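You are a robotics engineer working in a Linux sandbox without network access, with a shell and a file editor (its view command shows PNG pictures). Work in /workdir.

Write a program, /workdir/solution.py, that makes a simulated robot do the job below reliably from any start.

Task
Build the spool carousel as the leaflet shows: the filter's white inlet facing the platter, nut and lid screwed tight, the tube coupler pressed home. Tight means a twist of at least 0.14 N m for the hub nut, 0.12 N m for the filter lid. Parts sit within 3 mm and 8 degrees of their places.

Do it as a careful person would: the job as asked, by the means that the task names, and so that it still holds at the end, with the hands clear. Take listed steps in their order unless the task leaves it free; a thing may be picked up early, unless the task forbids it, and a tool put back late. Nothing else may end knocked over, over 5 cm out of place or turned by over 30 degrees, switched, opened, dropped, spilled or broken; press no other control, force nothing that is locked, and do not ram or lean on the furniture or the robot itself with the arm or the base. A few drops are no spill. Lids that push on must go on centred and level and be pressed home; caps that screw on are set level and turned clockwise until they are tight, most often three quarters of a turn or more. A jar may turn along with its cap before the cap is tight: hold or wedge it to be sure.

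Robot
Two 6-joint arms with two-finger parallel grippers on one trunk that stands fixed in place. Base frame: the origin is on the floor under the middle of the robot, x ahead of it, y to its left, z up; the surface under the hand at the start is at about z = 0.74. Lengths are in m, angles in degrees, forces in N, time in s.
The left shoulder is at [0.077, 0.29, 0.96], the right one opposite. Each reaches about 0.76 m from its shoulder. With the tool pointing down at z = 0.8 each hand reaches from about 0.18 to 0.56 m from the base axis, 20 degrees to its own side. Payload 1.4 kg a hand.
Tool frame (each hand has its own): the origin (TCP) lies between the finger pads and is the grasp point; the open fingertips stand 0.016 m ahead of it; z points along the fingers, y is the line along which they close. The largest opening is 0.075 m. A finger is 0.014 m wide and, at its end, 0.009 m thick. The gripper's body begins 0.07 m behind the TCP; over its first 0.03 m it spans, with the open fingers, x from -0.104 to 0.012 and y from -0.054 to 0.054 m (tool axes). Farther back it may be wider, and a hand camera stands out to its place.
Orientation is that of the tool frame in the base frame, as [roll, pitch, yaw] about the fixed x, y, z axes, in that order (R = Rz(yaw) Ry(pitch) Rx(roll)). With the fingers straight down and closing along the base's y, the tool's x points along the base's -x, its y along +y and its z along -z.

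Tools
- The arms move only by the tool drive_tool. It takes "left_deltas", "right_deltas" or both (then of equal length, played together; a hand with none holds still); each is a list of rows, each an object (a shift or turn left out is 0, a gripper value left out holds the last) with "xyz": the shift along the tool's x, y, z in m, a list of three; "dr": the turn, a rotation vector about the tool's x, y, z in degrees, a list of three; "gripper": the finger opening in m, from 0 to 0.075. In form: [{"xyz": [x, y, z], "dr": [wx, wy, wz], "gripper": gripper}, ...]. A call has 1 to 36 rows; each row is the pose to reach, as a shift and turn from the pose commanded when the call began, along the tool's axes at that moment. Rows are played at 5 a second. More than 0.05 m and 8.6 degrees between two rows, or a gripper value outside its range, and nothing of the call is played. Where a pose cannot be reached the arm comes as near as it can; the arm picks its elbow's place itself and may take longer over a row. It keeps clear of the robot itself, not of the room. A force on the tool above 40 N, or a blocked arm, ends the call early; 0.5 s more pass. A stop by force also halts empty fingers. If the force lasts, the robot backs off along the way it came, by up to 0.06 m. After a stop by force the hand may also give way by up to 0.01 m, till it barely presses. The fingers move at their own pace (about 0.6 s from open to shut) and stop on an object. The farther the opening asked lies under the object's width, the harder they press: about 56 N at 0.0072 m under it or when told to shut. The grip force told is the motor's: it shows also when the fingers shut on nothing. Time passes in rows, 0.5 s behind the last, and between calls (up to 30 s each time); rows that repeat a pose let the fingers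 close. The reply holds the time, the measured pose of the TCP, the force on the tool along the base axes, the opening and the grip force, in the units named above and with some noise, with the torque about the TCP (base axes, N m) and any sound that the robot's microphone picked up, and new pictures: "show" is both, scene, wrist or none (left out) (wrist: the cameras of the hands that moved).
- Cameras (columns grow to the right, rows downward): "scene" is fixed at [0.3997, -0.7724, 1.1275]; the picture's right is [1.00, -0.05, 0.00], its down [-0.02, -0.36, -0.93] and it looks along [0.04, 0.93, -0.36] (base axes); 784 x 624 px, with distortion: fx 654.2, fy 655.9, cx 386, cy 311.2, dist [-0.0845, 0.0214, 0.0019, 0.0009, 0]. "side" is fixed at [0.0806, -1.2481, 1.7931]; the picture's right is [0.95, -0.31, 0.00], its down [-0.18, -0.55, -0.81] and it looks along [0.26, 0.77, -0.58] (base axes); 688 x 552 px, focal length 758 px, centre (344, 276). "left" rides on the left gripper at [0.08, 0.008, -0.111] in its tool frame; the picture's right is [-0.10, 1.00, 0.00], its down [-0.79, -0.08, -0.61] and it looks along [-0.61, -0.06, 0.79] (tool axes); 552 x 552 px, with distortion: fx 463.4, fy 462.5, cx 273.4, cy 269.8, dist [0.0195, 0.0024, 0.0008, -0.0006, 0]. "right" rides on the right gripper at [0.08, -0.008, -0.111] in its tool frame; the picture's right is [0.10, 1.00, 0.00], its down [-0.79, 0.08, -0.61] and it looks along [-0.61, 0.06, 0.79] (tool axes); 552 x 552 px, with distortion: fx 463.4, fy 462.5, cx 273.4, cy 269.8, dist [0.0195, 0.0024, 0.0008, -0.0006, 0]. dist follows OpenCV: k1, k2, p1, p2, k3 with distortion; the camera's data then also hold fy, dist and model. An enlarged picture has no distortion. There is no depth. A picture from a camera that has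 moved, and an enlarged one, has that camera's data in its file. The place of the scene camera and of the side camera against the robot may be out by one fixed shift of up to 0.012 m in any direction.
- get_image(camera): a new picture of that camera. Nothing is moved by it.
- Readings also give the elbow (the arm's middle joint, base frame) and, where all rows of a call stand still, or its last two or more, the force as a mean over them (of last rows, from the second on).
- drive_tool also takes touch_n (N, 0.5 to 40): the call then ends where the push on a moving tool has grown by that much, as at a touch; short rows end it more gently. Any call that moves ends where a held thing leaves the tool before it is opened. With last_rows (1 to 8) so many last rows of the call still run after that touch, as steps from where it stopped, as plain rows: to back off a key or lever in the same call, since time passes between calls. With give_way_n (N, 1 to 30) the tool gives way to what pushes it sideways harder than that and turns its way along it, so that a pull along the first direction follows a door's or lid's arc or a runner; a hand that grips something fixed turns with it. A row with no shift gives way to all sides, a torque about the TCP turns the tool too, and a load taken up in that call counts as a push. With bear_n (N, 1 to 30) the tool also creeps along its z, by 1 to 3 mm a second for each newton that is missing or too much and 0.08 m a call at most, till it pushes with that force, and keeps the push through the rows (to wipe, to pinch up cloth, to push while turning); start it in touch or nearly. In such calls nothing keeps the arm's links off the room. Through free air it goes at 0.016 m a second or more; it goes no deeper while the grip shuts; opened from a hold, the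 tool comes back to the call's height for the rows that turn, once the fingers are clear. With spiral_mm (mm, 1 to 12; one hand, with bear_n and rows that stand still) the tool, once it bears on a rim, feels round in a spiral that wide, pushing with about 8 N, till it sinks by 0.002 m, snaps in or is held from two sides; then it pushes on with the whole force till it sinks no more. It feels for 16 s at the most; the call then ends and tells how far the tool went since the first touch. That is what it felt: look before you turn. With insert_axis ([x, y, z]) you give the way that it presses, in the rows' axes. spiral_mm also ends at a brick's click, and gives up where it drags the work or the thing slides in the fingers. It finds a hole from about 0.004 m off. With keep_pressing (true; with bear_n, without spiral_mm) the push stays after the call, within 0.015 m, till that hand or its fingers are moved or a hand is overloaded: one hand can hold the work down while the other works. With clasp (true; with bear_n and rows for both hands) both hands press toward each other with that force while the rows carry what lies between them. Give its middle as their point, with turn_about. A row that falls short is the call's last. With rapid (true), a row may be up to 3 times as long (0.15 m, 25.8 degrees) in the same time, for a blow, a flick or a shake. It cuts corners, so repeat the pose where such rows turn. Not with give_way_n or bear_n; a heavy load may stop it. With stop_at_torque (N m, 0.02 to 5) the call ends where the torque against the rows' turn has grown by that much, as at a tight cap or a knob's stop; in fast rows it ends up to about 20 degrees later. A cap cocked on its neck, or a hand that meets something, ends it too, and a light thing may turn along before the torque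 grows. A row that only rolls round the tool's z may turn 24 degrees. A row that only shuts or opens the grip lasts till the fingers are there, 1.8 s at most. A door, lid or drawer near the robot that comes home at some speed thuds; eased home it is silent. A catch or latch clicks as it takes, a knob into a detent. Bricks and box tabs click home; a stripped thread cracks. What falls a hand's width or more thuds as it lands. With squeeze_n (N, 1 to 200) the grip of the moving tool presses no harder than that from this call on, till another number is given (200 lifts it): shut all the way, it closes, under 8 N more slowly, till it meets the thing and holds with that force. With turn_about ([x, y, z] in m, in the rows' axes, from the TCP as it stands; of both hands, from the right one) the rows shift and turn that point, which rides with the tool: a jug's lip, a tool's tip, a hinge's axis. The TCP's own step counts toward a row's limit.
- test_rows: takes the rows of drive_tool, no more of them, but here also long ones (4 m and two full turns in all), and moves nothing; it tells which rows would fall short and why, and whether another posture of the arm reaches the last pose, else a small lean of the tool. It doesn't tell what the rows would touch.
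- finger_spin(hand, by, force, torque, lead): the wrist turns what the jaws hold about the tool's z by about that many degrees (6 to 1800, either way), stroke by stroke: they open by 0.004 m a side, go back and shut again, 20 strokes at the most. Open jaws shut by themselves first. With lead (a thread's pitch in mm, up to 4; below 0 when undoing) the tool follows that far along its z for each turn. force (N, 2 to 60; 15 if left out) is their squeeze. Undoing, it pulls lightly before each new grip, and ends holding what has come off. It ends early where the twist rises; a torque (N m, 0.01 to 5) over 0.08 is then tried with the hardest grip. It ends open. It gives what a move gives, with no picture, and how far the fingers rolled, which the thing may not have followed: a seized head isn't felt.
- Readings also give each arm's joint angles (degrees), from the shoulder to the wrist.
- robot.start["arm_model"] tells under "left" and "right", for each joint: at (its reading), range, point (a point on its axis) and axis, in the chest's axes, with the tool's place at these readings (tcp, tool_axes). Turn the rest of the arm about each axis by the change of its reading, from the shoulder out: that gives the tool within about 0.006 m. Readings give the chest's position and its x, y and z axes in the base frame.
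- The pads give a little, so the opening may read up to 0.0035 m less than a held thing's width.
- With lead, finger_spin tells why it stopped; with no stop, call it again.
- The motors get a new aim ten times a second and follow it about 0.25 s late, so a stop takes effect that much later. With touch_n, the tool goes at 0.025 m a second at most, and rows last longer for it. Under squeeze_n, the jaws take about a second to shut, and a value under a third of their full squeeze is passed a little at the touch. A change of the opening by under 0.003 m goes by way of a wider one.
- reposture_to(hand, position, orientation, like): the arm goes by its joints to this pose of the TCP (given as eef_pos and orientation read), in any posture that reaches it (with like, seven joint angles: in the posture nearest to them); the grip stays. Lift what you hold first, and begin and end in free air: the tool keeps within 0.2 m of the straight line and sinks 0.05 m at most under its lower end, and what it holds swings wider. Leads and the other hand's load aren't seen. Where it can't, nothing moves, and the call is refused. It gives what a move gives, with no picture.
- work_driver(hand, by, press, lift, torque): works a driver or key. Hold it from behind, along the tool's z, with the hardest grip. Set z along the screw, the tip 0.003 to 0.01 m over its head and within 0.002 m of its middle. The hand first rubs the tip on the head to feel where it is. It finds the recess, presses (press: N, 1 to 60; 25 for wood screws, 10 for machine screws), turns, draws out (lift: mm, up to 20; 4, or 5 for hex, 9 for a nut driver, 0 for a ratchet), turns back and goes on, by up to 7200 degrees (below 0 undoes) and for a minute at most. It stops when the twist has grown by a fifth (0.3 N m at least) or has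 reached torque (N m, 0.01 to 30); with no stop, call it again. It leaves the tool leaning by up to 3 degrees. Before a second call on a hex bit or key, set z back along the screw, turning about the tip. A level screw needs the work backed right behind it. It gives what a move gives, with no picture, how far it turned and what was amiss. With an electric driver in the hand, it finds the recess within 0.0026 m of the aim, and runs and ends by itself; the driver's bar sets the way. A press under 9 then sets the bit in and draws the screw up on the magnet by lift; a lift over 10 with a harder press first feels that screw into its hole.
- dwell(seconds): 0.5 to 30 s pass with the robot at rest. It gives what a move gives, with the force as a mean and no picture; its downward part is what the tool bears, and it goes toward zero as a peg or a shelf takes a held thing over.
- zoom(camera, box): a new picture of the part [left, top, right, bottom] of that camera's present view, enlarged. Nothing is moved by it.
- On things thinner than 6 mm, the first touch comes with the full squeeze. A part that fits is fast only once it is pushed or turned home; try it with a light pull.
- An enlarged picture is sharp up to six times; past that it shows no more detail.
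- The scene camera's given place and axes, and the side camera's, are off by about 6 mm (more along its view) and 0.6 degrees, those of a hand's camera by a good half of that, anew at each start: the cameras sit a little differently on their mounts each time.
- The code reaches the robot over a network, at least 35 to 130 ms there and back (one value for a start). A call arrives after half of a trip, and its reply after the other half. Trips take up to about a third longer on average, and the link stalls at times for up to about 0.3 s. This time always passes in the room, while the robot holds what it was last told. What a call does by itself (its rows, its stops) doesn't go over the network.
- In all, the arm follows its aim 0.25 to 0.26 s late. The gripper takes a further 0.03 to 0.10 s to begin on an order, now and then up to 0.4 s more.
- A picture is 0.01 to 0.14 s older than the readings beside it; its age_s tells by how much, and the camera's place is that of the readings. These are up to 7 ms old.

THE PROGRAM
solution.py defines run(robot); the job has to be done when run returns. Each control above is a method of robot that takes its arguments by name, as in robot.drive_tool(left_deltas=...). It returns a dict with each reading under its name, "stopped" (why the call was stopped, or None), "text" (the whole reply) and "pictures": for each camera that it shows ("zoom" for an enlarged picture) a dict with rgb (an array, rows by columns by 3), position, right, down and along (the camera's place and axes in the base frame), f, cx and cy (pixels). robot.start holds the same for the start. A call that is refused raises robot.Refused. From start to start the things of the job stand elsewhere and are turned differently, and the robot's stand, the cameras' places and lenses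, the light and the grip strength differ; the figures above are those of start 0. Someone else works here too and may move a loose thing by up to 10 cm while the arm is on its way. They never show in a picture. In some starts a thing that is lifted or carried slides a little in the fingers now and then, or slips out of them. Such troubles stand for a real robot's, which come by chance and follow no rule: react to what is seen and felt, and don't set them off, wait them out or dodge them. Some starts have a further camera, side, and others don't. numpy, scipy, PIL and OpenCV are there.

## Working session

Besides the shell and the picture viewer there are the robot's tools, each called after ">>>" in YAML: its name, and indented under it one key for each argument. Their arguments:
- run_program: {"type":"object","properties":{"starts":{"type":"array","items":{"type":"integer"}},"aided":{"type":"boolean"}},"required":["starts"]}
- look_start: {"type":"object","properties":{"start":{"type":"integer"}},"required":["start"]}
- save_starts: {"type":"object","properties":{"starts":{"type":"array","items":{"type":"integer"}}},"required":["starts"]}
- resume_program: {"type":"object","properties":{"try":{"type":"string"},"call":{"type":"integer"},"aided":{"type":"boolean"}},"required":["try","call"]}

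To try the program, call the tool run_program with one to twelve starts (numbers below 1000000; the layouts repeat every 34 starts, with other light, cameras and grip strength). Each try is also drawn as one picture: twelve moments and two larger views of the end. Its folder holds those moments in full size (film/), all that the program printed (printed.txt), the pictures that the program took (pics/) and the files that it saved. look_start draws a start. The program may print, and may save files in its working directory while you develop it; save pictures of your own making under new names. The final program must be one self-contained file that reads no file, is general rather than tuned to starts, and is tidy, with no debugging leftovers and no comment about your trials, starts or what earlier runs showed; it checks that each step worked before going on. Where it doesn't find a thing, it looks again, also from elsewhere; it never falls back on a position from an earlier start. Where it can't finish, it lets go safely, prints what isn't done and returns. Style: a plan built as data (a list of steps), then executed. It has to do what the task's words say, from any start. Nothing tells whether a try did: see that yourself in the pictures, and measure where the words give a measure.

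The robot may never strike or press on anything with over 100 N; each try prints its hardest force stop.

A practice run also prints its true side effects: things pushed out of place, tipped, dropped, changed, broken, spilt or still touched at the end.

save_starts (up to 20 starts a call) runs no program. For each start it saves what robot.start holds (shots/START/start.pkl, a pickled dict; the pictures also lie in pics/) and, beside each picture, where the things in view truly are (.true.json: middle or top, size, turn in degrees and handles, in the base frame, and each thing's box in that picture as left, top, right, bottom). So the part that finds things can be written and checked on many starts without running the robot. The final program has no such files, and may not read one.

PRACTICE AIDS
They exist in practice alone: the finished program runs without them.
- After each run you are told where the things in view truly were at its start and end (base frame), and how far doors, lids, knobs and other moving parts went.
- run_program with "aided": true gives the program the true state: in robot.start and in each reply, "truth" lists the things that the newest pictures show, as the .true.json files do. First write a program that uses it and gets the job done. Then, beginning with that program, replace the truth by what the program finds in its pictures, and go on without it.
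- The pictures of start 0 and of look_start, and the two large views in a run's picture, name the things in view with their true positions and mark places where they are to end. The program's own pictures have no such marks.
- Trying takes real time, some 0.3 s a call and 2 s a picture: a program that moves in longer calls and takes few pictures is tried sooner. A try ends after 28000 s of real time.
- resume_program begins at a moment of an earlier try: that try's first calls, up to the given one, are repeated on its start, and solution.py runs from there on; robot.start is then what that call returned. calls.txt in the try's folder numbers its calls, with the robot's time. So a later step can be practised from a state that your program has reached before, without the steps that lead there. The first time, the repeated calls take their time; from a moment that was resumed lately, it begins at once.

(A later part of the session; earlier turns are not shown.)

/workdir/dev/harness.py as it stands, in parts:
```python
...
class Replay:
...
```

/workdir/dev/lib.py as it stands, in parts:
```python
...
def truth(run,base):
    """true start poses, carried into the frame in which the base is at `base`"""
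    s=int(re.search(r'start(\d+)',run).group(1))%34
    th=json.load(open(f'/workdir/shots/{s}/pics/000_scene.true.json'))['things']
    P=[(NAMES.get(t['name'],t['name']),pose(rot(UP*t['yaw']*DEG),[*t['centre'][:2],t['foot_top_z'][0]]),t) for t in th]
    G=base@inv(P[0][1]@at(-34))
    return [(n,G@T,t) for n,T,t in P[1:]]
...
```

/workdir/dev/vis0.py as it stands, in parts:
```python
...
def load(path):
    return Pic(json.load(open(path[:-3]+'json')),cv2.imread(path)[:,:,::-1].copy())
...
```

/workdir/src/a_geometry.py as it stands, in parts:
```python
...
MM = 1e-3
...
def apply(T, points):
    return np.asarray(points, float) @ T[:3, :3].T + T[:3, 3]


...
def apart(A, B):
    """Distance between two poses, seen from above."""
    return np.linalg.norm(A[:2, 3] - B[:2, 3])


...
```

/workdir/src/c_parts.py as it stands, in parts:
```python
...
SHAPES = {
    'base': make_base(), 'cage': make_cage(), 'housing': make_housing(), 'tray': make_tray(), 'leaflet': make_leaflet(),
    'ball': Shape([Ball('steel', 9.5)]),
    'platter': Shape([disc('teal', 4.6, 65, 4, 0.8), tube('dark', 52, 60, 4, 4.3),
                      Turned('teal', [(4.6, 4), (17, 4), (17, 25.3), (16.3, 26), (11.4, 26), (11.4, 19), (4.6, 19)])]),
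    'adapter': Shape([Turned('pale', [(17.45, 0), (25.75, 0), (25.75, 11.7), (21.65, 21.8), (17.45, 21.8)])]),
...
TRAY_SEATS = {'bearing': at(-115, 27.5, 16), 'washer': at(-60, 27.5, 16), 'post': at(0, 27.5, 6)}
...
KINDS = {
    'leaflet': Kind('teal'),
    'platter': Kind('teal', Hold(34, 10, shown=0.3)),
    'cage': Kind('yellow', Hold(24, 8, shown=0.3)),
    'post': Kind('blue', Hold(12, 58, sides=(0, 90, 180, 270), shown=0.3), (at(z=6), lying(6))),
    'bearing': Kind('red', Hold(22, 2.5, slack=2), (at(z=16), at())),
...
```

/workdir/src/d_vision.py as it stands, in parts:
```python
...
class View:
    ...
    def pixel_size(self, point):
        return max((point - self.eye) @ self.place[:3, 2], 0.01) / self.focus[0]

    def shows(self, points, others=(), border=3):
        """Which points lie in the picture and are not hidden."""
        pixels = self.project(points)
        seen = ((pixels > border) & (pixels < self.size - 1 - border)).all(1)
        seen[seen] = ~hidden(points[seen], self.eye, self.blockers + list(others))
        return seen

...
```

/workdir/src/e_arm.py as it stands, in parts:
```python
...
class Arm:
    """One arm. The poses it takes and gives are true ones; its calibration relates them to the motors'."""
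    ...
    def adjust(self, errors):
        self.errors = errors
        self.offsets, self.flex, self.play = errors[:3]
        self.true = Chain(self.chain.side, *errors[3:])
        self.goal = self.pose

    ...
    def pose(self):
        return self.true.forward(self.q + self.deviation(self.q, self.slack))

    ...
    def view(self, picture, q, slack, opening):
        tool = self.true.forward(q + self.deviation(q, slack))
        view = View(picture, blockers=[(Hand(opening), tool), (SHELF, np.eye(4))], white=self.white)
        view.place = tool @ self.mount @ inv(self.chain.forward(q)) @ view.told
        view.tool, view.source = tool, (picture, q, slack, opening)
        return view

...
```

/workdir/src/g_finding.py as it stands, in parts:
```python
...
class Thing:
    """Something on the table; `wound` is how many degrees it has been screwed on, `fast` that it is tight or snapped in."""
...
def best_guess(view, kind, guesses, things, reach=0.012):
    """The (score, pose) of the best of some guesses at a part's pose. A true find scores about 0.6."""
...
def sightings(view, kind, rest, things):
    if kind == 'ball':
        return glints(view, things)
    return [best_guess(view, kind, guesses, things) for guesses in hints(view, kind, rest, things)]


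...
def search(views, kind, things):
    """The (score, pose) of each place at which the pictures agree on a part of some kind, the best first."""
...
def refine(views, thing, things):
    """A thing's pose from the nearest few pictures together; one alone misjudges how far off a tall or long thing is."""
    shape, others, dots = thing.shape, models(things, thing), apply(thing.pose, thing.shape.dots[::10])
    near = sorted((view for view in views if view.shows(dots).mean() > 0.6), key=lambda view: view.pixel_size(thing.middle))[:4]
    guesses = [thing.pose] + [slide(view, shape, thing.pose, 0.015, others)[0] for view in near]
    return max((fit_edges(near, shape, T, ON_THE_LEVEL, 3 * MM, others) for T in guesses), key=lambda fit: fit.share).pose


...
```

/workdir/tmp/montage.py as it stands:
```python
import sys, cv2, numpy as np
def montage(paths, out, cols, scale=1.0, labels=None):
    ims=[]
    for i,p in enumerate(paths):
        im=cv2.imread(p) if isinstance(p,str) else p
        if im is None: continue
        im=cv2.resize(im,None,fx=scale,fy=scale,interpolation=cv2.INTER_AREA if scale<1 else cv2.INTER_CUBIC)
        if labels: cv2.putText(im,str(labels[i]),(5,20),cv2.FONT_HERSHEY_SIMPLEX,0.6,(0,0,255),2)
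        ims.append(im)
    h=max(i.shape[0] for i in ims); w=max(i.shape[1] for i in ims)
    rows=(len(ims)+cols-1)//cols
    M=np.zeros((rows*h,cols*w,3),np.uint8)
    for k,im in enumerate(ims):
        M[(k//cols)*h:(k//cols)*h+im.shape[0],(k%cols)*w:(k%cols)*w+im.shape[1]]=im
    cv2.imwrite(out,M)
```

```bash
cd /workdir; cat src/m_fitting.py src/n_plan.py; cat dev/an59.py; cat dev/sum.sh
```

```text
# ---------------------------------------------------------------------------------------------
# Fitting parts
# ---------------------------------------------------------------------------------------------

GIVE = 0.25 * MM
ATTEMPTS = 12


class Missing(Trouble):
    """A part has been looked for everywhere."""


@dataclass(frozen=True, eq=False)
class Step:
    """One part of the leaflet: it goes to `seat` in the frame of the part `onto`.

    entry and drop: how far above the seat, in mm, it begins to engage and the fingers let go of it;
    turns: it may be turned by multiples of so many degrees; press: how hard, at the most, it is pressed home, in N;
    snaps or thread: what makes it fast.
    """
    kind: str
    onto: str
    seat: np.ndarray
    entry: float
    drop: float = 0.0
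    turns: int = 10
    press: float = 0.0
    snaps: bool = False
    thread: Thread = None


class Fitter(Handler):
    """Puts parts in their places on the base."""

    def __init__(self, robot, plan):
        super().__init__(robot, plan)
        self.plan, self.mishaps = plan, (Trouble, robot.Refused, ValueError)

    @property
    def left(self):
        """The steps that are still to be done."""
        return self.plan[len(self.built[1:]):]

    def seat(self, step):
        """The seat of a step's part, as things stand now."""
        return Seat(self.onto(step).pose @ step.seat, step.turns, step.entry * MM, step.drop * MM, 90 * bool(step.thread))

    def onto(self, step):
        return next(t for t in self.built if t.kind == step.onto)

    # Lining up

    def sight_base(self, view, *enlarged):
        """Brings the base's pose up to date from pictures taken in one place; if it has been moved, it is looked for."""
        base = self.base
        others = in_the_way(view, base.shape, base.pose, self.besides(base))
        level = on_table(base.pose)
        spread = [3 * MM, 3 * MM, 0.8 * MM, 0.2 * DEG, 0.2 * DEG, 2 * DEG]
        fit = fit_edges([view], base.shape, level, spread, 2 * MM, others)
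        if fit.share < 0.7:
            fits = [fit_edges([view], base.shape, slide(view, base.shape, level, 0.012, others)[0], spread, 3 * MM, others), fit]
            fit = max(fits, key=lambda fit: fit.share)
        show(view, f'base {fit.share:.2f}', [(base.shape, fit.pose, others)])  #DEV
        log('  base', f'{fit.share:.2f} {fit.seen:.0f}', step_text(fit.pose, base.pose), f'z {(fit.pose[2, 3] - TABLE) / MM:.1f}')  #DEV
        if fit.seen < 25:
            return
        if fit.share < 0.45:
            self.seek_base(self.working)
            raise Trouble('the base was not where it had been')
        if enlarged:
            wide = fit  #DEV
            fit = fit_edges([view, *enlarged], base.shape, fit.pose, spread, 0.6 * MM, others, level)
            log('  close', f'{fit.share:.2f} {fit.seen:.0f}', step_text(fit.pose, wide.pose))  #DEV
        self.shift(base, fit.pose)

    def seek_base(self, arm):
        """Looks for the base, first from where the hand is and then from higher up."""
        base, load = self.base, self.load
        on_top = [(part.shape, inv(base.pose) @ part.pose) for part in self.built[1:]]
        for view in self.looks(arm, base.middle, 6, (0.3, 0.38), load):
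            carried = [(load.part.shape, arm.pose @ load.held)] if load else []
            fit = find_pushed_base(view, on_table(base.pose), lambda B: carried + [(shape, B @ local) for shape, local in on_top])
            log('  base found', f'{fit.share:.2f} {fit.seen:.0f}', step_text(fit.pose, base.pose))  #DEV
            if fit.share > 0.62 and fit.seen > 60:
                self.shift(base, on_table(fit.pose))
                return

    def sight_built(self, part, view=None):
        """Brings up to date the pose of a part on the base, which may have turned, from an enlarged picture."""
        fit = self.measure(self.working, part, spread=[1 * MM, 1 * MM, 0.2 * MM, 0.3 * DEG, 0.3 * DEG, 5 * DEG], reach=0.002, view=view)
        if fit:
            self.shift(part, fit.pose)

    def line_up(self, step, turn):
        """Measures the load and its seat afresh. Gives the tool's pose that puts it in the seat."""
        load, onto = self.load, self.onto(step)
        arm, part = load.arm, load.part
        load.feel()
        wide, entry = arm.look(), raised(self.seat(step).pose, step.entry * MM)[:3, 3]
        view = arm.zoom((part.middle + entry) / 2, part.shape.size + np.linalg.norm(part.middle - entry) / 2 + 0.006)
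        self.sight_load(view)
        self.sight_base(wide, view)
        if onto is not self.base:
            self.sight_built(onto, None if onto.shape.size > 0.05 else view)
        seat = self.seat(step).pose @ turn
        if step.turns == 10:
            seat = seat @ spin(heading(inv(seat) @ part.pose))
        return seat @ inv(load.held)

    # Putting in

    def insert(self, step):
        """Puts the load in its seat. A miss tells how high it sits in the fingers, which pictures tell less well."""
        load, entry = self.load, step.entry * MM
        arm = load.arm
        if step.drop and step.kind != 'ball':
            tips = apply(inv(load.held), FINGERTIPS)[:, 2].min() / MM
            step = replace(step, drop=step.drop + max(load.hold.tips - tips, 0))
        turn = self.carry(self.seat(step))
        for _ in range(5):
            T = self.line_up(step, turn)
            arm.descend(raised(T, entry + 5 * MM), 1.2 * MM, load.held[:3, 3])
            log('  settled', arm.error(T, load.held[:3, 3]) / MM)  #DEV
            T = self.line_up(step, turn)
            log('  before', arm.error(T, load.held[:3, 3]) / MM, 'q3 %.0f' % (arm.q[2] / DEG))  #DEV
            load.part.wound = 0
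            self.lower(step, T)
            if self.fasten(step, T):
                return
            log('  MISS')  #DEV
            excess, sight = entry - 0.5 * MM - load.height(T), unit(arm.camera[:3, 3] - load.held[:3, 3])
            if abs(excess) < max(5 * MM, load.part.shape.height / 7):
                load.expected = load.held = shifted(load.held, 0.7 * excess * sight / max(arm.pose[2, :3] @ sight, 0.5))
                load.felt = True
            self.back_out(step, T)
        raise Misfit(f'the {step.kind} does not go in')

    def back_out(self, step, T):
        arm = self.load.arm
        arm.goal = arm.pose
        arm.glide(above(arm, arm.pose, step.entry * MM + 0.014 - self.load.height(T)), 0.008, hold=2, free=False, show=True)

    def sink(self, T, height, pace):
        """Lowers the load to some height above its seat. Tells whether it got there."""
        load = self.load
        load.arm.glide(raised(T, height), pace, hold=2, free=False)
        log(f'  sunk to {height / MM:.0f}:', load.arm.error(T, load.held[:3, 3]) / MM, load.arm.reading('wrist_force'), sound(load.arm))  #DEV
        return load.height(T) < height + 2.5 * MM

    def lower(self, step, T):
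        """Lowers the load slowly through the mouth of its seat and, if it goes in, the rest of the way."""
        first = step.entry - 8 if step.thread else step.entry / 2 if step.snaps else max(step.entry - 6, step.drop)
        if self.sink(T, first * MM, 0.003) and first > step.drop and not (step.thread or step.snaps):
            self.sink(T, step.drop * MM, 0.008)

    def fasten(self, step, T):
        """Brings a load that is in the mouth of its seat home. Tells whether it is far enough in to be let go."""
        load = self.load
        if step.thread:
            return self.screw(step.thread, T)
        if step.press:
            return self.press_home(step, T)
        if step.drop + 2.5 < load.height(T) / MM < step.entry - 4:
            self.press(T, 7)
            self.sink(T, step.drop * MM, 0.004)
        return load.height(T) < max(step.entry - 7, step.drop + (4.5 if step.kind == 'ball' else 2.5)) * MM

    def press_home(self, step, T):
        """Presses the load into its seat. While it sticks in the mouth of a deep one, it is rocked to and fro."""
        load = self.load
        for tilt in (0,) if step.snaps else (0, 3, -3, 6, -6):
            if load.height(T) < max(step.entry - 1.5, 8) * MM:
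                self.press(T @ load.held @ pose(rot(load.held[1, :3] * tilt * DEG)) @ inv(load.held), step.press)
                if load.part.fast or load.height(T) < step.entry / 3 * MM:
                    return True
        return False

    def press(self, T, force):
        """Presses the load down harder and harder, up to some force, till it is down or has snapped in. Then eases off."""
        load = self.load
        for push in range(3, int(force) + 1, 4):
            snapped = load.part.fast
            if load.height(T) < -5 * MM - push * GIVE:
                raise Misfit(f'nothing bears the {load.part.kind}')
            load.push([T], push)
            log('  press', push, load.arm.error(T, load.held[:3, 3]) / MM, load.arm.reading('wrist_force'), sound(load.arm))  #DEV
            if snapped or push > 7 and not load.part.fast and load.height(T) < -3 * MM:
                break
        load.push([T], 0)
        log('  eased', load.arm.error(T, load.held[:3, 3]) / MM)  #DEV

    def screw(self, thread, T):
        """Screws the load tight. If it jams early or never gets tight, it is screwed off again."""
        load = self.load
        for force in (6, 3):
            load.push([T], force)
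            log('  bear', force, load.arm.error(T, load.held[:3, 3]) / MM)  #DEV
        if load.height(T) > thread.mouth * MM:
            return False
        try:
            winder = Winder(load, thread, T, self.room(load.arm, load.part))
            if winder.tighten() and load.part.wound > 0.6 * thread.angle:
                load.part.fast = True
                winder.relax()
            else:
                winder.undo()
        except self.mishaps:
            self.release()
            raise
        return load.part.fast

    # Checking

    def examine(self, step, part):
        """Looks for a part in its seat, if need be from several sides. Takes its pose and tells whether it is there."""
        arm = self.working if apart(self.working.pose, part.pose) < 0.08 else self.nearest_first(part.middle)[0]
        rises = [0] if part.kind == 'ball' else [0, 3, 7, 12]
        spread = [0.6 * MM, 0.6 * MM, (max(rises) + 0.1) * MM, 2 * DEG, 2 * DEG, 10 * DEG]
        part.pose = self.seated(step, part.pose)
        for view in self.looks(arm, part.middle, 3, (0.18, 0.22)):
            self.built.append(part)
            try:
                self.sight_base(view)
                if part.kind == 'ball':
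                    self.sight_built(self.onto(step))
            finally:
                self.built.remove(part)
            view = arm.zoom(part.middle + UP * 0.004, part.shape.size + 0.014)
            fit = self.measure(arm, part, [raised(part.pose, rise * MM) for rise in rises], spread, 0.002, view, 0.4)
            if fit:
                part.pose = raised(self.seated(step, fit.pose), fit.pose[2, 3] - part.pose[2, 3])
                return True
        return False

    def seated(self, step, T):
        """The pose of a step's part in its seat, turned as it is at T."""
        seat = self.seat(step).pose
        return seat @ spin(heading(inv(seat) @ T))

    def in_seat(self, step, part):
        """Tells whether a part is thought to be in its seat, the right way round, if not all the way down."""
        seat = self.seat(step).pose
        turn = wrap(heading(inv(seat) @ part.pose), step.turns * DEG)
        return part.wound > 0 or part.upright and apart(part.pose, seat) < 4 * MM and abs(turn) < 20 * DEG

    def inspect(self, step, part):
        """Checks that a part that has been let go is in its seat. Tells whether it is all the way down."""
        if not self.examine(step, part) and not part.fast:
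            self.lose(part)
            raise Trouble(f'the {part.kind} did not stay in its place')
        return part.fast or part.pose[2, 3] - self.seat(step).pose[2, 3] < (3.5 + step.drop / 2) * MM

    def refasten(self, step, part):
        """Takes hold of a part that is in its seat but not home, and brings it there."""
        self.seize(part, self.seat(step), *self.choose(part, self.seat(step), self.arms)[1:])
        T = self.seated(step, part.pose) @ inv(self.load.held)
        if not self.fasten(step, T):
            self.back_out(step, T)
            self.insert(step)

    # Carrying out a step

    def attempt(self, step):
        """Goes on with a step from wherever its part is: on the table, in the hand or already in its seat."""
        if self.load is None and step.kind in self.missing():
            self.seek(step)
        part = next((t for t in self.loose(step.kind) if self.in_seat(step, t)), None)
        if self.load is None and part is None:
            self.fetch(step.kind, self.seat(step))
        if self.load and not self.load.part.fast:
            self.insert(step)
        elif self.load is None and not part.fast and (not self.inspect(step, part) or step.press or step.thread):
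            self.refasten(step, part)
        if self.load:
            part = self.load.part
            self.load.feel()
            self.release()
        if not self.inspect(step, part) or not self.in_seat(step, part):
            raise Trouble(f'the {part.kind} does not sit right')
        if step.snaps and not part.fast and len(self.tried) < 3:
            raise Trouble(f'the {part.kind} has not snapped in')
        part.pose = self.seated(step, part.pose)
        self.built.append(part)
        self.tried = []

    def seek(self, step):
        """Looks for a part that is missing: on the table, unless another of its kind is at hand, and then in its seat."""
        if not self.loose(step.kind):
            self.recover(step.kind, self.base.middle)
        part = Thing(step.kind, self.seat(step).pose)
        if step.kind in self.missing() and self.examine(step, part):
            self.things.append(part)
        if not self.loose(step.kind):
            raise Missing(f'the {step.kind} is not to be seen')

    def recheck(self):
        """Looks whether the part that was fitted last still sits right; if not, its step is left to be done again."""
        if self.built[1:] and not self.built[-1].fast:
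            part = self.built.pop()
            if self.inspect(self.left[0], part):
                self.built.append(part)

    def regain(self, step, mishap):
        """Sets things right after a mishap, so that a step can be attempted again."""
        arm, load = self.working, self.load
        if arm is None:
            return
        arm.take(arm.robot.dwell(seconds=1.0))
        if load is None:
            self.withdraw(arm, self.top_at(arm.pose, 0.04))
        elif load.gone:
            self.release()
            in_seat = load.part.kind == step.kind and apart(load.part.pose, self.seat(step).pose) < 0.03
            if not (in_seat and self.examine(step, load.part)):
                self.lose(load.part)
        elif not load.part.fast:
            load.mishaps += 1
            if load.mishaps > 2 or isinstance(mishap, Misfit) or load.part.kind != step.kind:
                self.put_aside()
                self.recheck()

    def build(self):
        """Carries out the plan, step by step. After a mishap a step is attempted again, up to ATTEMPTS times."""
        mishap, failures = None, Counter()
        while self.left:
            step = self.left[0]
            try:
                if mishap:
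                    self.regain(step, mishap)
                log('STEP', self.left[0].kind, 't', max(arm.reply['t'] for arm in self.arms))  #DEV
                self.attempt(self.left[0])
                mishap = None
            except self.mishaps as error:
                log('TROUBLE', error if isinstance(error, Trouble) else traceback.format_exc())  #DEV
                mishap = error
                failures[step] += 3 if isinstance(error, Missing) else 1
                if failures[step] >= ATTEMPTS:
                    raise

    def finish(self):
        """Sets down whatever is still held, and takes the hand away."""
        with suppress(*self.mishaps):
            if self.load and not self.load.gone and not self.load.part.fast:
                self.put_aside()
        with suppress(*self.mishaps):
            if self.load:
                self.release()
        with suppress(*self.mishaps):
            if self.working:
                self.park(self.working)


# ---------------------------------------------------------------------------------------------
# The plan
# ---------------------------------------------------------------------------------------------

PLAN = [
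    Step('cage', 'base', at(z=6), entry=61),
    *[Step('ball', 'cage', at(turn=pocket) @ at(42), entry=4, drop=4) for pocket in range(0, 360, 60)],
    Step('platter', 'base', at(z=25), entry=42),
    Step('adapter', 'platter', at(z=4), entry=22),
    Step('bearing', 'base', at(z=44), entry=23, drop=5.7),
    Step('washer', 'base', at(z=51), entry=16, drop=6.5),
    Step('nut', 'base', at(z=53), entry=14, thread=Thread(length=8, pitch=1.25, mouth=9.3, twist=0.14)),
    Step('post', 'base', at(120, 0, 6), entry=20, turns=90, press=11),
    Step('housing', 'base', at(120, 0, 72), entry=14, turns=360, press=11),
    Step('felt', 'housing', at(z=18), entry=20, drop=12),
    Step('lid', 'housing', at(z=32), entry=6, thread=Thread(length=3, pitch=1.5, mouth=6.5, twist=0.12, play=6)),
    Step('coupler', 'lid', at(z=6.7), entry=6, press=27, snaps=True),
]


def run(robot):
    fitter = Fitter(robot, PLAN)
    try:
        fitter.prepare()
        fitter.build()
    except fitter.mishaps as mishap:
        print(f'Stopped: {mishap}.')
    finally:
        fitter.finish()
    print('Not fitted: ' + ', '.join(step.kind for step in fitter.left) + '.' if fitter.left else 'The carousel is built.')
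"""replays prepare() up to the stock taking and keeps the views"""
from lib import *
import lib
def log(*a): pass
class Stop(BaseException): pass
def grab(self,views):
    V=[(a.name,v.source) for v in views for a in self.arms if np.allclose(a.view(*v.source).place,v.place)]
    for a in self.arms: a.robot=None;a.reply=None
    pickle.dump(({a.name:(a.mount,a.white,a.errors) for a in self.arms},V,self.base.pose),open(f'/workdir/tmp/sv_{run}.pkl','wb'));raise Stop
Bench.take_stock=grab
for run in sys.argv[1:]:
    t=time.time()
    try: Bench(Replay(run),PLAN).prepare()
    except Stop: print(run,'ok %.0f'%(time.time()-t),flush=True)
    except End as e: print(run,e)
#!/bin/bash
# sum.sh RUN : troubles, misses and detours of each try
for d in runs/$1_start*; do echo "== $d $(tail -1 $d/log.txt | cut -c1-40)"; awk '/STEP/{s=$3} /TROUBLE|MISS|VIA|CRASH|base found|Error| slid /{if($0!~/ slid /||0)print "  "s": "substr($0,1,130)}' $d/log.txt | head -${2:-14}; done
```

```bash
cd /workdir; cat dev/lib.py; cat src/d_vision.py
```

```text
"""loads the src files into one namespace (development only)"""
import glob,os,sys,pickle,time
sys.path.insert(0,'/workdir/tmp')
from montage import montage
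for _f in sorted(glob.glob(os.environ.get('SRC','/workdir/src')+'/[a-y]_*.py')):
    exec(compile(open(_f).read(),_f,'exec'),globals())
np.set_printoptions(precision=2,suppress=True,linewidth=190)
def overlay(view,items,sc=1.0,box=None,r=1):
    im=cv2.resize(view.rgb[:,:,::-1].copy(),None,fx=sc,fy=sc,interpolation=cv2.INTER_CUBIC)
    for k,it in enumerate(items):
        shape,T=it[:2];P,D,w=outline(view,shape,T,it[2] if len(it)>2 else ())
        if len(P)==0: continue
        for p,x in zip(view.project(apply(T,P)),w):
            cv2.circle(im,tuple(int(round(v*8)) for v in (p+.5)*sc-.5),8*r,[(0,0,255),(255,0,255),(0,255,0)][k%3] if x>.9 else (255,128,0),-1,cv2.LINE_AA,3)
    if box is not None:
        c=(view.project(box[0])*sc).astype(int);h=int(box[1]/view.pixel_size(box[0])*sc)
        im=cv2.getRectSubPix(im,(2*h,2*h),tuple(map(float,c)));im=cv2.resize(im,(box[2],box[2]),interpolation=cv2.INTER_AREA)
    return im
from harness import *
def load_run(run):
    """calibrated arms and all wrist views of a run"""
    out=pickle.load(open(f'/workdir/runs/{run}/out.pkl','rb'));R=Replay(run)
    A={h:Arm(R,h,s) for h,s in(('left',1),('right',-1))}
    for h,a in A.items(): a.mount=out[h]['mount'];a.white=out[h]['white'];a.adjust(out[h]['errors'])
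    V={}
    for i,(nm,kw,r) in enumerate(read(run)):
        if nm in('drive_tool','reposture_to') and isinstance(r,dict):
            h=kw.get('hand') or ('left' if 'left_deltas' in kw else 'right');a=A[h];a.take(r)
            if h in r['pictures']: V[i]=a.look();V[i].who=h
    for h,a in A.items():
        balance_white(a,[v for v in V.values() if v.who==h][:8])
    for i,v in V.items(): V[i]=A[v.who].view(*v.source);V[i].who=v.who
    return out,A,V
import json,re
NAMES={'ball cage':'cage','spool platter':'platter','ball bearing':'bearing','brass washer':'washer','filter post':'post','hub adapter':'adapter','filter housing':'housing','hub nut':'nut','felt wiper':'felt','steel ball':'ball','carousel base':'base'}
def truth(run,base):
    """true start poses, carried into the frame in which the base is at `base`"""
    s=int(re.search(r'start(\d+)',run).group(1))%34
    th=json.load(open(f'/workdir/shots/{s}/pics/000_scene.true.json'))['things']
    P=[(NAMES.get(t['name'],t['name']),pose(rot(UP*t['yaw']*DEG),[*t['centre'][:2],t['foot_top_z'][0]]),t) for t in th]
    G=base@inv(P[0][1]@at(-34))
    return [(n,G@T,t) for n,T,t in P[1:]]
def mosaic(V,h=0,xr=(.8,.1),yr=(.62,-.62),px=.001):
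    X,Y=np.meshgrid(np.arange(*xr,-px),np.arange(*yr,-px),indexing='ij');P=np.stack([X,Y,0*X+TABLE+h],-1)
    acc=np.zeros(P.shape);best=np.zeros(X.shape)
    for v in V:
        uv=v.project(P);ok=cv2.resize(v.shows(P[::5,::5].reshape(-1,3)).reshape(P[::5,::5].shape[:2]).astype(np.uint8),X.shape[::-1],interpolation=cv2.INTER_NEAREST)>0
        w=ok/(.1+np.linalg.norm(P[...,:2]-v.eye[:2],axis=-1));m=w>best;best[m]=w[m];acc[m]=v.sample(v.balanced,uv)[m]
    return np.clip(acc[:,:,::-1]*1.1,0,255).astype(np.uint8)
def shots(run,match):
    """(entry, view) for the debug pictures of a run whose text matches"""
    f=open(f'/workdir/runs/{run}/fits.pkl','rb');E=[]
    while True:
        try:E.append(pickle.load(f))
        except EOFError:break
    E=[e for e in E if re.search(match,e['text'])];want={e['n'] for e in E}|{e['n']-1 for e in E};pics={};n=-1
    for nm,kw,r in read(run,False):
        if isinstance(r,dict):
            n+=1
            if n in want: pics[n]=r['pictures']
    for e in E:
        wide=e['text'].startswith('base')
        c=[p for k in(e['n'],e['n']-1) for nm,p in pics.get(k,{}).items() if (nm!='zoom')==wide]
        if not c: continue
        p=dict(c[0],rgb=cv2.imdecode(c[0]['rgb'],1))
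        v=View(p,e['place'],[(Hand(e['opening']),e['tool']),(SHELF,np.eye(4))],e.get('white',(.85,.87,.78)));v.tool=e['tool'];v.source=(p,None,None,e['opening'])
        k,T,ot=e['poses'][0];e.update(kind=k,T=T,others=[(SHAPES[a],b) for a,b in ot]);yield e,v
def log(*a): print(*a)
def show(*a): pass
def side_look(*a): pass
def step_text(T,T0,axes=None):
    d=difference(T,T0);d=d if axes is None else axes.T@d
    return '(%.1f %.1f %.1f | %.1f %.1f %.1f)'%(*d[:3]/MM,*d[3:]/DEG)
def tool_text(T): return 'at %.0f %.0f %.0f yaw %.0f pitch %.0f'%(*T[:3,3]/MM,bearing(T[:3,1])/DEG-90,-np.arctan2(T[2,0],-T[2,2])/DEG)
class _U(pickle.Unpickler):
    def persistent_load(s,k): return None if k=='robot' else globals()[k]
def state(run,step):
    """the bench as it was at a checkpoint"""
    t=[float(re.search(r' t ([\d.]+)',l).group(1)) for l in open(f'/workdir/runs/{run}/log.txt') if f'CHECKPOINT step {step} ' in l][0]
    F=sorted(glob.glob('/workdir/state/%.2f_*'%t),key=lambda f:abs(os.path.getmtime(f)-os.path.getmtime(f'/workdir/runs/{run}/log.txt')))
    if len(F)>1:
        keys={'%.2f_%.4f_%.4f'%(r['t'],r['left_eef_pos'][0],r['right_eef_pos'][0]) for nm,kw,r in read(run,False) if nm=='dwell'};F=[f for f in F if os.path.basename(f)[:-4] in keys]
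    return _U(open(F[0],'rb')).load()[0]
import traceback
def sound(a): return ''
def step_text(T,T0,axes=None):
    d=difference(T,T0);d=d if axes is None else axes.T@d
    return '(%.1f %.1f %.1f | %.1f %.1f %.1f)'%(*d[:3]/MM,*d[3:]/DEG)


# ---------------------------------------------------------------------------------------------
# Pictures
# ---------------------------------------------------------------------------------------------

GREY = 170
HUES = {'red': (350, 372), 'orange': (12, 33), 'yellow': (33, 62), 'green': (85, 145),
        'teal': (150, 190), 'blue': (198, 238), 'pink': (315, 350)}


def hidden(points, eye, models):
    """Which points are hidden from an eye by any of some (shape, pose) pairs."""
    hit = np.zeros(len(points), bool)
    for shape, T in models:
        if not hit.all():
            hit[~hit] = shape.blocks((points[~hit] - T[:3, 3]) @ T[:3, :3], (eye - T[:3, 3]) @ T[:3, :3])
    return hit


class View:
    """A picture, its lens, the camera's pose, and the (shape, pose) pairs that hide things in it."""

    def __init__(self, picture, place=None, blockers=(), white=(1, 1, 1)):
        self.rgb, self.blockers = np.asarray(picture['rgb']), list(blockers)
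        self.focus = np.array([picture['f'], picture.get('fy', picture['f'])], float)
        self.centre = np.array([picture['cx'], picture['cy']], float)
        self.matrix = np.r_[np.c_[np.diag(self.focus), self.centre], [UP]]
        self.lens = np.array(picture.get('dist', np.zeros(5)), float)
        u, _, v = np.linalg.svd(np.array([picture['right'], picture['down'], picture['along']]).T)
        self.told = pose(u @ v, picture['position'])
        self.place = self.told if place is None else place
        self.image = 22 * np.sqrt(cv2.GaussianBlur((self.rgb / np.array(white)).astype(np.float32), (0, 0), 0.6))
        self.size = np.array(self.rgb.shape[1::-1])
        self.enlarged, self.masks, self.fields = not self.lens.any(), {}, {}
        self.allowed = np.ones(self.rgb.shape[:2], np.float32)

    @property
    def balanced(self):
        return np.square(self.image / 22)

    @property
    def eye(self):
        return self.place[:3, 3]

    def project(self, points):
        local = (points - self.eye) @ self.place[:3, :3]
        x, y = (local[..., k] / np.maximum(local[..., 2], 1e-3) for k in (0, 1))
        k1, k2, p1, p2, k3 = self.lens
        r2 = np.minimum(x * x + y * y, 2.0)
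        gain = 1 + r2 * (k1 + r2 * (k2 + r2 * k3))
        bent = [x * gain + 2 * p1 * x * y + p2 * (r2 + 2 * x * x), y * gain + p1 * (r2 + 2 * y * y) + 2 * p2 * x * y]
        return np.stack(bent, -1) * self.focus + self.centre

    def ray(self, pixel):
        x, y = cv2.undistortPoints(np.array([[pixel]], float), self.matrix, self.lens)[0, 0]
        return self.place[:3, :3] @ [x, y, 1]

    def on_level(self, pixel, height):
        ray = self.ray(pixel)
        return self.eye + ray * (height - self.eye[2]) / min(ray[2], -1e-3)

    def pixel_size(self, point):
        return max((point - self.eye) @ self.place[:3, 2], 0.01) / self.focus[0]

    def shows(self, points, others=(), border=3):
        """Which points lie in the picture and are not hidden."""
        pixels = self.project(points)
        seen = ((pixels > border) & (pixels < self.size - 1 - border)).all(1)
        seen[seen] = ~hidden(points[seen], self.eye, self.blockers + list(others))
        return seen

    def mask(self, colour):
        """The pixels of a colour; 'dark' and 'pale' are the greys below and above the table's."""
        if not self.masks:
            hue, saturation, value = cv2.split(cv2.cvtColor(self.balanced, cv2.COLOR_RGB2HSV))
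            grey = (saturation < 0.36) | (value < 30)
            level = max(np.percentile(value[grey], 75), 0.7 * GREY) if grey.any() else GREY
            coloured = (saturation > 0.3) & (value > 30)
            self.masks = {name: ((hue - low) % 360 < high - low) & coloured for name, (low, high) in HUES.items()}
            self.masks.update(dark=(grey & (value < 0.62 * level)), pale=grey & (value > 0.4 * level), steel=grey,
                              table=grey & (value > 0.62 * level), vivid=(saturation > 0.5) & (value > 70), black=value < 45)
        return self.masks[colour]

    def confine(self, shape):
        """From now on only those edges count that lie beside one of a shape's colours, or in deep shadow."""
        own, black, vivid = (cv2.dilate(np.any([self.mask(c) for c in colours], 0).astype(np.float32), np.ones((7, 7)))
                             for colours in ([solid.colour for solid in shape.solids], ['black'], ['vivid']))
        self.allowed, self.fields = np.maximum(own, black - vivid), {}

    def share(self, colour, points, others=()):
        """The share of those points that the picture shows which have some colour."""
        u, v = self.project(points[self.shows(points, others)]).round().astype(int).T
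        return self.mask(colour)[v, u].sum() / (len(u) + 1)

    def sample(self, image, pixels):
        pixels = pixels.astype(np.float32)
        return cv2.remap(image, pixels[..., 0], pixels[..., 1], cv2.INTER_LINEAR, borderMode=cv2.BORDER_REPLICATE)

    def slopes(self, shrink):
        """The direction of the edge at each pixel of the shrunken picture, as a vector with twice its angle."""
        if shrink not in self.fields:
            blur, faint = (0.6, 8) if self.enlarged else (0.8, 25)
            small, allowed = (cv2.resize(image, None, fx=1 / shrink, fy=1 / shrink, interpolation=cv2.INTER_AREA)
                              for image in (self.image, self.allowed))
            dx, dy = (cv2.Sobel(cv2.GaussianBlur(small, (0, 0), blur), -1, *d) / 8 for d in ((1, 0), (0, 1)))
            turned = np.stack([(dx * dx - dy * dy).mean(2), (2 * dx * dy).mean(2)])
            self.fields[shrink] = np.pad(allowed * turned / (np.hypot(*turned) + faint), ((0, 0), (40, 42), (40, 42)))
        return self.fields[shrink]

    def steps(self, pixels, normals, reach):
        """Offsets and strengths of the three sharpest steps along each normal."""
        along = np.arange(-reach - 1, reach + 1.01, 0.5)
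        line = pixels[:, None] + normals[:, None] * along[:, None]
        aside = normals[:, None, ::-1] * [1.5, -1.5]
        profile = sum(self.sample(self.image, line + k * aside) for k in (-1, 0, 1)) / 3
        slope = np.linalg.norm(profile[:, 2:] - profile[:, :-2], axis=2) / 3 ** 0.5
        before, here, after = slope[:, :-2], slope[:, 1:-1], slope[:, 2:]
        peaks = np.where((here > before) & (here >= after), here, 0) * self.sample(self.allowed, line[:, 2:-2])
        offsets = along[2:-2] + 0.25 * (before - after) / np.minimum(before - 2 * here + after, -1e-6)
        best = np.argsort(-peaks, 1)[:, :3]
        return np.take_along_axis(offsets, best, 1), np.take_along_axis(peaks, best, 1)


def outline(view, shape, T, others=()):
    """The visible edges of a shape, in its own frame."""
    points, tangents, weights = shape.edges(apply(inv(T), view.eye))
    seen = view.shows(apply(T, points), others)
    return points[seen], tangents[seen], weights[seen]


def edge_pixels(view, T, points, tangents):
    pixels = view.project(apply(T, points))
    return pixels, unit(view.project(apply(T, points + 1e-4 * tangents)) - pixels)[:, ::-1] * [1, -1]


def colour_share(view, shape, T, others=()):
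    """The share of a shape's visible surface that has the right colour in the picture."""
    dots, colours = shape.skin(apply(inv(T), view.eye))
    dots = apply(T, dots)
    seen = view.shows(dots, others)
    (u, v), colours = view.project(dots[seen]).round().astype(int).T, colours[seen]
    return sum(view.mask(c)[v, u][colours == c].sum() for c in set(colours)) / (len(u) + 1)


def slides(view, shape, T, reach, others=(), count=1):
    """Slides a shape level by up to `reach`. Gives the (pose, score) of the places where its edges fit best."""
    points, tangents, weights = outline(view, shape, T, others)
    if len(points) < 12:
        return [(T, 0.0)]
    middle = apply(T, shape.middle)
    size = view.pixel_size(middle)
    cell = max(reach / 25, 0.3 * MM) if view.enlarged else max(reach / 14, 0.5 * MM)
    shrink = int(max(1, round(min(cell, shape.radius / 8) / size)))
    span = int(np.clip(reach / size / shrink, 2, 40))
    slopes = view.slopes(shrink)
    every = 1 + len(points) // 200
    pixels, normals = edge_pixels(view, T, points[::every], tangents[::every])
    cells = ((pixels + 0.5) / shrink).astype(int) + 40 - span
    windows = np.lib.stride_tricks.sliding_window_view(slopes, (2 * span + 1,) * 2, (1, 2))[:, cells[:, 1], cells[:, 0]]
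    doubled = np.stack([normals[:, 0] ** 2 - normals[:, 1] ** 2, 2 * normals.prod(1)]) * weights[::every]
    scores = np.einsum('cn,cnij->ij', doubled, windows) / (weights[::every].sum() + 6)
    peaks, found = np.argwhere(scores == cv2.dilate(scores, np.ones((3, 3), np.uint8))), []
    for row, column in peaks[np.argsort(-scores[tuple(peaks.T)])[:count]]:
        ray = view.ray(view.project(middle) + (np.array([column, row]) - span) * shrink)
        level = ray[2] < -0.3 * np.linalg.norm(ray)
        depth = (middle[2] - view.eye[2]) / ray[2] if level else size * view.focus[0]
        found.append((shifted(T, view.eye + ray * depth - middle), scores[row, column]))
    return found


def slide(view, shape, T, reach, others=()):
    return slides(view, shape, T, reach, others)[0]


@dataclass
class Fit:
    """A pose found in pictures, with the information behind it and the share of its edges that were found."""
    pose: np.ndarray
    info: np.ndarray
    share: float
    seen: float


def fit_edges(views, shape, T, spread, start=2 * MM, others=(), prior=None):
    """Fits a shape's edges to pictures. `spread` is how far the pose may lie from `prior` (T if left out)."""
    prior = T if prior is None else prior
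    stiffness = np.diag(1.0 / np.square(spread)) if np.ndim(spread) == 1 else np.linalg.inv(spread)
    for turn, scale in enumerate((1, 0.7, 0.5, 0.35, 0.2, 0.1, 0.05, 0, 0)):
        if turn % 3 == 0:
            outlines = [outline(view, shape, T, others) for view in views]
        info, pull, found, seen = np.zeros((6, 6)), np.zeros(6), 0.0, 0.0
        for view, (points, tangents, weights) in zip(views, outlines):
            if len(points) < 6:
                continue
            size = view.pixel_size(apply(T, shape.middle))
            width = max(start * scale / size, 0.9, 0.2 * MM / size)
            pixels, normals = edge_pixels(view, T, points, tangents)
            offsets, strengths = view.steps(pixels, normals, np.ceil(2 * width))
            merit = np.where(strengths > 2, np.minimum(strengths, 15), 0) * np.exp(-0.5 * (offsets / width) ** 2)
            best = np.arange(len(points)), merit.argmax(1)
            miss, trust = offsets[best], np.clip((strengths[best] - 2) / 5, 0, 1)
            world = apply(T, points)
            local = apply(inv(view.place), world)
            across = np.c_[normals, -(normals * local[:, :2]).sum(1) / local[:, 2]] * view.focus[0] / local[:, 2:]
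            across = across @ view.place[:3, :3].T
            J = np.c_[across, np.cross(world - T[:3, 3], across)]
            weight = weights * trust / (1 + (miss / (0.45 * width)) ** 2) ** 2 * min(1, 50 / weights.sum())
            weight = weight / (0.35 * width) ** 2
            info += J.T @ (J * weight[:, None])
            pull += J.T @ (weight * miss)
            found += (weights * trust * (abs(miss) < 0.8 * width)).sum()
            seen += weights.sum()
        T = nudged(T, np.linalg.solve(info + stiffness, pull + stiffness @ difference(prior, T)))
    return Fit(T, info, found / (seen + 1e-9), seen)


def best_fit(view, shape, tried, spread, others=(), prior=None):
    """Fits a shape from the most promising of some (pose, score) pairs, and then from the best at other places."""
    fits, starts = [], []
    for T, _ in sorted(tried, key=lambda pair: -pair[1]):
        if len(starts) < 3 or min(np.linalg.norm(T[:3, 3] - start[:3, 3]) for start in starts) > 2 * MM:
            starts.append(T)
            fits.append(fit_edges([view], shape, T, spread, 1.5 * MM, others, prior))
        if fits[-1].share > 0.88 or len(fits) == 9:
            break
    return max(fits, key=lambda fit: fit.share)


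def best_turn(view, fit, spread, others, widest=180):
    """Turns a fit of the housing to where its inlet shows, if that is clearly elsewhere."""
    def evidence(T):
        hiding = others + [(CUP, T)]
        return (slide(view, INLET, T, 0, hiding)[1] - 0.2) * min(outline(view, INLET, T, hiding)[2].sum(), 25)

    T = max((fit.pose @ spin(turn * DEG) for turn in range(-widest, widest, 3)), key=evidence)
    clear = evidence(T) > max(evidence(fit.pose), 0.5) + 2.5
    return fit_edges([view], SHAPES['housing'], T, spread, 1.5 * MM, others) if clear else fit


def fit_rod(view, shape, T, shifts, spread, others, pull=0.008):
    """Fits a long shape that may be shifted from T in several ways. Its sides match almost anywhere, so the fit
    must also have its colour end at its foot; and it loses `pull` for each mm that it strays."""
    def merit(fit):
        points, tangents, _ = outline(view, shape, fit.pose, others)
        foot = points[(abs(tangents[:, 2]) < 0.1) & (points[:, 2] < shape.corners[:, 2].min() + 2 * MM)]
        within, beyond = (view.share(shape.solids[0].colour, apply(fit.pose, foot + UP * d * MM)) for d in (1.5, -1.5))
        step = difference(fit.pose, T)
        return fit.share + (within - beyond) / 4 - pull * np.linalg.norm(step[:3]) / MM - 0.02 * np.linalg.norm(step[3:5]) / DEG

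    guesses = [slide(view, shape, shifted(T, shift), 0.0015, others)[0] for shift in shifts]
    return max((fit_edges([view], shape, guess, spread, 1.3 * MM, others, T) for guess in guesses), key=merit)
```

```bash
cd /workdir; grep -h "found post\|found tray\|found bearing\|found washer" runs/03[1-4]_start*/log.txt | awk '{print $3,$4,$NF}' | sort | awk '{a[$1]=a[$1]" "$2 ($3=="lying"?"L":"")} END{for(k in a)print k,a[k]}'; ls tmp/sv_*
```

```text
washer  0.56 0.56 0.59 0.59 0.59 0.59 0.6 0.63 0.64 0.64 0.64 0.65 0.66 0.67 0.67 0.67 0.68 0.68 0.71 0.71 0.71 0.71 0.71 0.72 0.72 0.72
bearing  0.34 0.36 0.37 0.56 0.59 0.59 0.61 0.61 0.65 0.66 0.67 0.67 0.67 0.67 0.68 0.69 0.69 0.69 0.7 0.7 0.7 0.71 0.71 0.71 0.71 0.72
post  0.27 0.29 0.37 0.41L 0.47 0.51 0.52 0.52 0.52 0.53 0.54 0.54 0.54 0.54 0.54 0.55 0.56 0.56 0.56 0.57 0.59 0.62 0.62 0.62 0.69 0.69
tray  0.4 0.44 0.46 0.46 0.5 0.5 0.5 0.51 0.52 0.52 0.52 0.53 0.53 0.53 0.54 0.54 0.55 0.56 0.57 0.57 0.57 0.58 0.59 0.59 0.59 0.6
tmp/sv_031_start42.pkl
tmp/sv_031_start53.pkl
tmp/sv_033_start39.pkl
tmp/sv_033_start41.pkl
tmp/sv_033_start68.pkl
tmp/sv_034_start43.pkl
tmp/sv_034_start46.pkl
tmp/sv_034_start47.pkl
tmp/sv_034_start49.pkl
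tmp/sv_034_start75.pkl
```

```bash
cd /workdir/dev; cat > an60.py <<'E'
"""post scores in saved survey views"""
from lib import *
for run in sys.argv[1:]:
    A,S,B=pickle.load(open(f'/workdir/tmp/sv_{run}.pkl','rb'));R=Replay(run)
    arms={h:Arm(R,h,s) for h,s in(('left',1),('right',-1))}
    for h,a in arms.items(): a.mount,a.white=A[h][:2];a.adjust(A[h][2])
    V=[arms[h].view(*s) for h,s in S]
    things=[Thing('base',B)]
    for k in ('leaflet','platter','cage','bearing','washer','tray'):
        f=search(V,k,things)
        if f and f[0][0]>.25: things.append(Thing(k,f[0][1]))
        if k=='tray': print(run,'tray',[round(s,2) for s,_ in f])
    tray=things[-1];tray.pose=refine(V,tray,things)
    seat=tray.pose@TRAY_SEATS['post']
    T=[t for n,t,_ in truth(run,B) if n=='post'][0]
    print('  seat vs truth',(seat[:3,3]-T[:3,3])/MM)
    for th in (things[:-1],things):
        print('  search',[(round(s,2),((p[:3,3]-T[:3,3])/MM).round(0),p[2,2].round()) for s,p in search(V,'post',th)[:3]])
    out=[]
    for v in V:
        if v.shows(apply(seat,SHAPES['post'].dots[::10])).mean()>.6:
            a=[round(s,2) for s,p in sightings(v,'post',KINDS['post'].rests[0],things[:-1]) if apart(p,seat)<.03]
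            s,p=best_guess(v,'post',[seat],things[:-1])
            out.append((a,round(s,2),round(apart(p,T)/MM),round(v.pixel_size(seat[:3,3])*v.focus[0],2)))
    print('  ',out,flush=True)
E
export OMP_NUM_THREADS=1; (python3 an60.py 034_start47 034_start49 033_start68 > ../tmp/a.txt 2>&1 &) ; python3 an60.py 033_start39 034_start43 031_start53; sleep 5; cat ../tmp/a.txt
```

```text
033_start39 tray [np.float64(0.58)]
  seat vs truth [0.16 0.03 0.  ]
  search [(np.float64(0.69), array([13.,  3.,  0.]), np.float64(1.0)), (np.float64(0.27), array([-1.,  0.,  0.]), np.float64(1.0)), (np.float64(0.09), array([-266., -416.,    0.]), np.float64(1.0))]
  search [(np.float64(0.69), array([-1.,  0.,  0.]), np.float64(1.0)), (np.float64(0.09), array([-266., -416.,    0.]), np.float64(1.0))]
   [([np.float64(0.81)], np.float64(0.79), 13, np.float64(0.53)), ([np.float64(0.59)], np.float64(0.56), 1, np.float64(0.37)), ([np.float64(0.55)], np.float64(0.56), 1, np.float64(0.33)), ([np.float64(0.53)], np.float64(0.45), 4, np.float64(0.6))]
034_start43 tray [np.float64(0.5)]
  seat vs truth [ 1.53  1.13 -0.  ]
  search [(np.float64(0.54), array([-1.,  2., -0.]), np.float64(1.0)), (np.float64(0.15), array([ 96., -18.,  -0.]), np.float64(-0.0)), (np.float64(0.11), array([ 55., -65.,  -0.]), np.float64(-0.0))]
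  search [(np.float64(0.67), array([-2.,  2., -0.]), np.float64(1.0))]
   [([np.float64(0.53)], np.float64(0.54), 12, np.float64(0.47)), ([np.float64(0.6)], np.float64(0.57), 3, np.float64(0.37)), ([np.float64(0.57)], np.float64(0.56), 1, np.float64(0.36))]
031_start53 tray [np.float64(0.51)]
  seat vs truth [ 0.85  0.06 -0.  ]
  search [(np.float64(0.37), array([-1.,  0., -0.]), np.float64(1.0)), (np.float64(0.18), array([14.,  4., -0.]), np.float64(1.0)), (np.float64(0.16), array([15.,  5., -0.]), np.float64(0.0))]
  search [(np.float64(0.61), array([-1.,  0., -0.]), np.float64(1.0)), (np.float64(0.09), array([-267., -422.,   -0.]), np.float64(1.0))]
   [([np.float64(0.58)], np.float64(0.57), 1, np.float64(0.37)), ([np.float64(0.57)], np.float64(0.56), 15, np.float64(0.48)), ([0.0], 0.0, 1, np.float64(0.4))]
034_start47 tray [np.float64(0.41)]
  seat vs truth [ 1.58 -1.03 -0.  ]
  search [(np.float64(0.41), array([14.,  7., -0.]), np.float64(0.0)), (np.float64(0.41), array([13.,  4., -0.]), np.float64(1.0)), (np.float64(0.32), array([ 79., -37.,  -0.]), np.float64(-0.0))]
  search [(np.float64(0.63), array([-1., -0., -0.]), np.float64(1.0)), (np.float64(0.07), array([-264., -429.,   -0.]), np.float64(1.0))]
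   [([np.float64(0.51)], np.float64(0.5), 2, np.float64(0.35)), ([np.float64(0.52)], np.float64(0.54), 2, np.float64(0.45)), ([np.float64(0.76)], np.float64(0.76), 14, np.float64(0.49)), ([0.0], 0.0, 2, np.float64(0.57))]
034_start49 tray [np.float64(0.56)]
  seat vs truth [ 2.66 -0.59 -0.  ]
  search [(np.float64(0.29), array([ 1., -1., -0.]), np.float64(1.0)), (np.float64(0.22), array([ 86., -52.,  -0.]), np.float64(0.0)), (np.float64(0.19), array([16., 11., -0.]), np.float64(0.0))]
  search [(np.float64(0.64), array([ 1., -1., -0.]), np.float64(1.0)), (np.float64(0.07), array([-246., -412.,   -0.]), np.float64(1.0))]
   [([np.float64(0.6)], np.float64(0.6), 2, np.float64(0.38)), ([0.0], np.float64(0.71), 14, np.float64(0.45)), ([0.0], np.float64(0.47), 0, np.float64(0.44))]
033_start68 tray [np.float64(0.5)]
  seat vs truth [ 2.02  0.33 -0.  ]
  search [(np.float64(0.27), array([-2.,  1., -0.]), np.float64(1.0)), (np.float64(0.13), array([13.,  6., -0.]), np.float64(0.0)), (np.float64(0.11), array([14.,  8., -0.]), np.float64(-0.0))]
  search [(np.float64(0.54), array([-2.,  1., -0.]), np.float64(1.0)), (np.float64(0.31), array([ 8., 14., -0.]), np.float64(-0.0)), (np.float64(0.21), array([ 55., -43.,  -0.]), np.float64(0.0))]
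   [([np.float64(0.57)], np.float64(0.58), 2, np.float64(0.37)), ([0.0], 0.0, 2, np.float64(0.48)), ([0.0], 0.0, 2, np.float64(0.41))]
```

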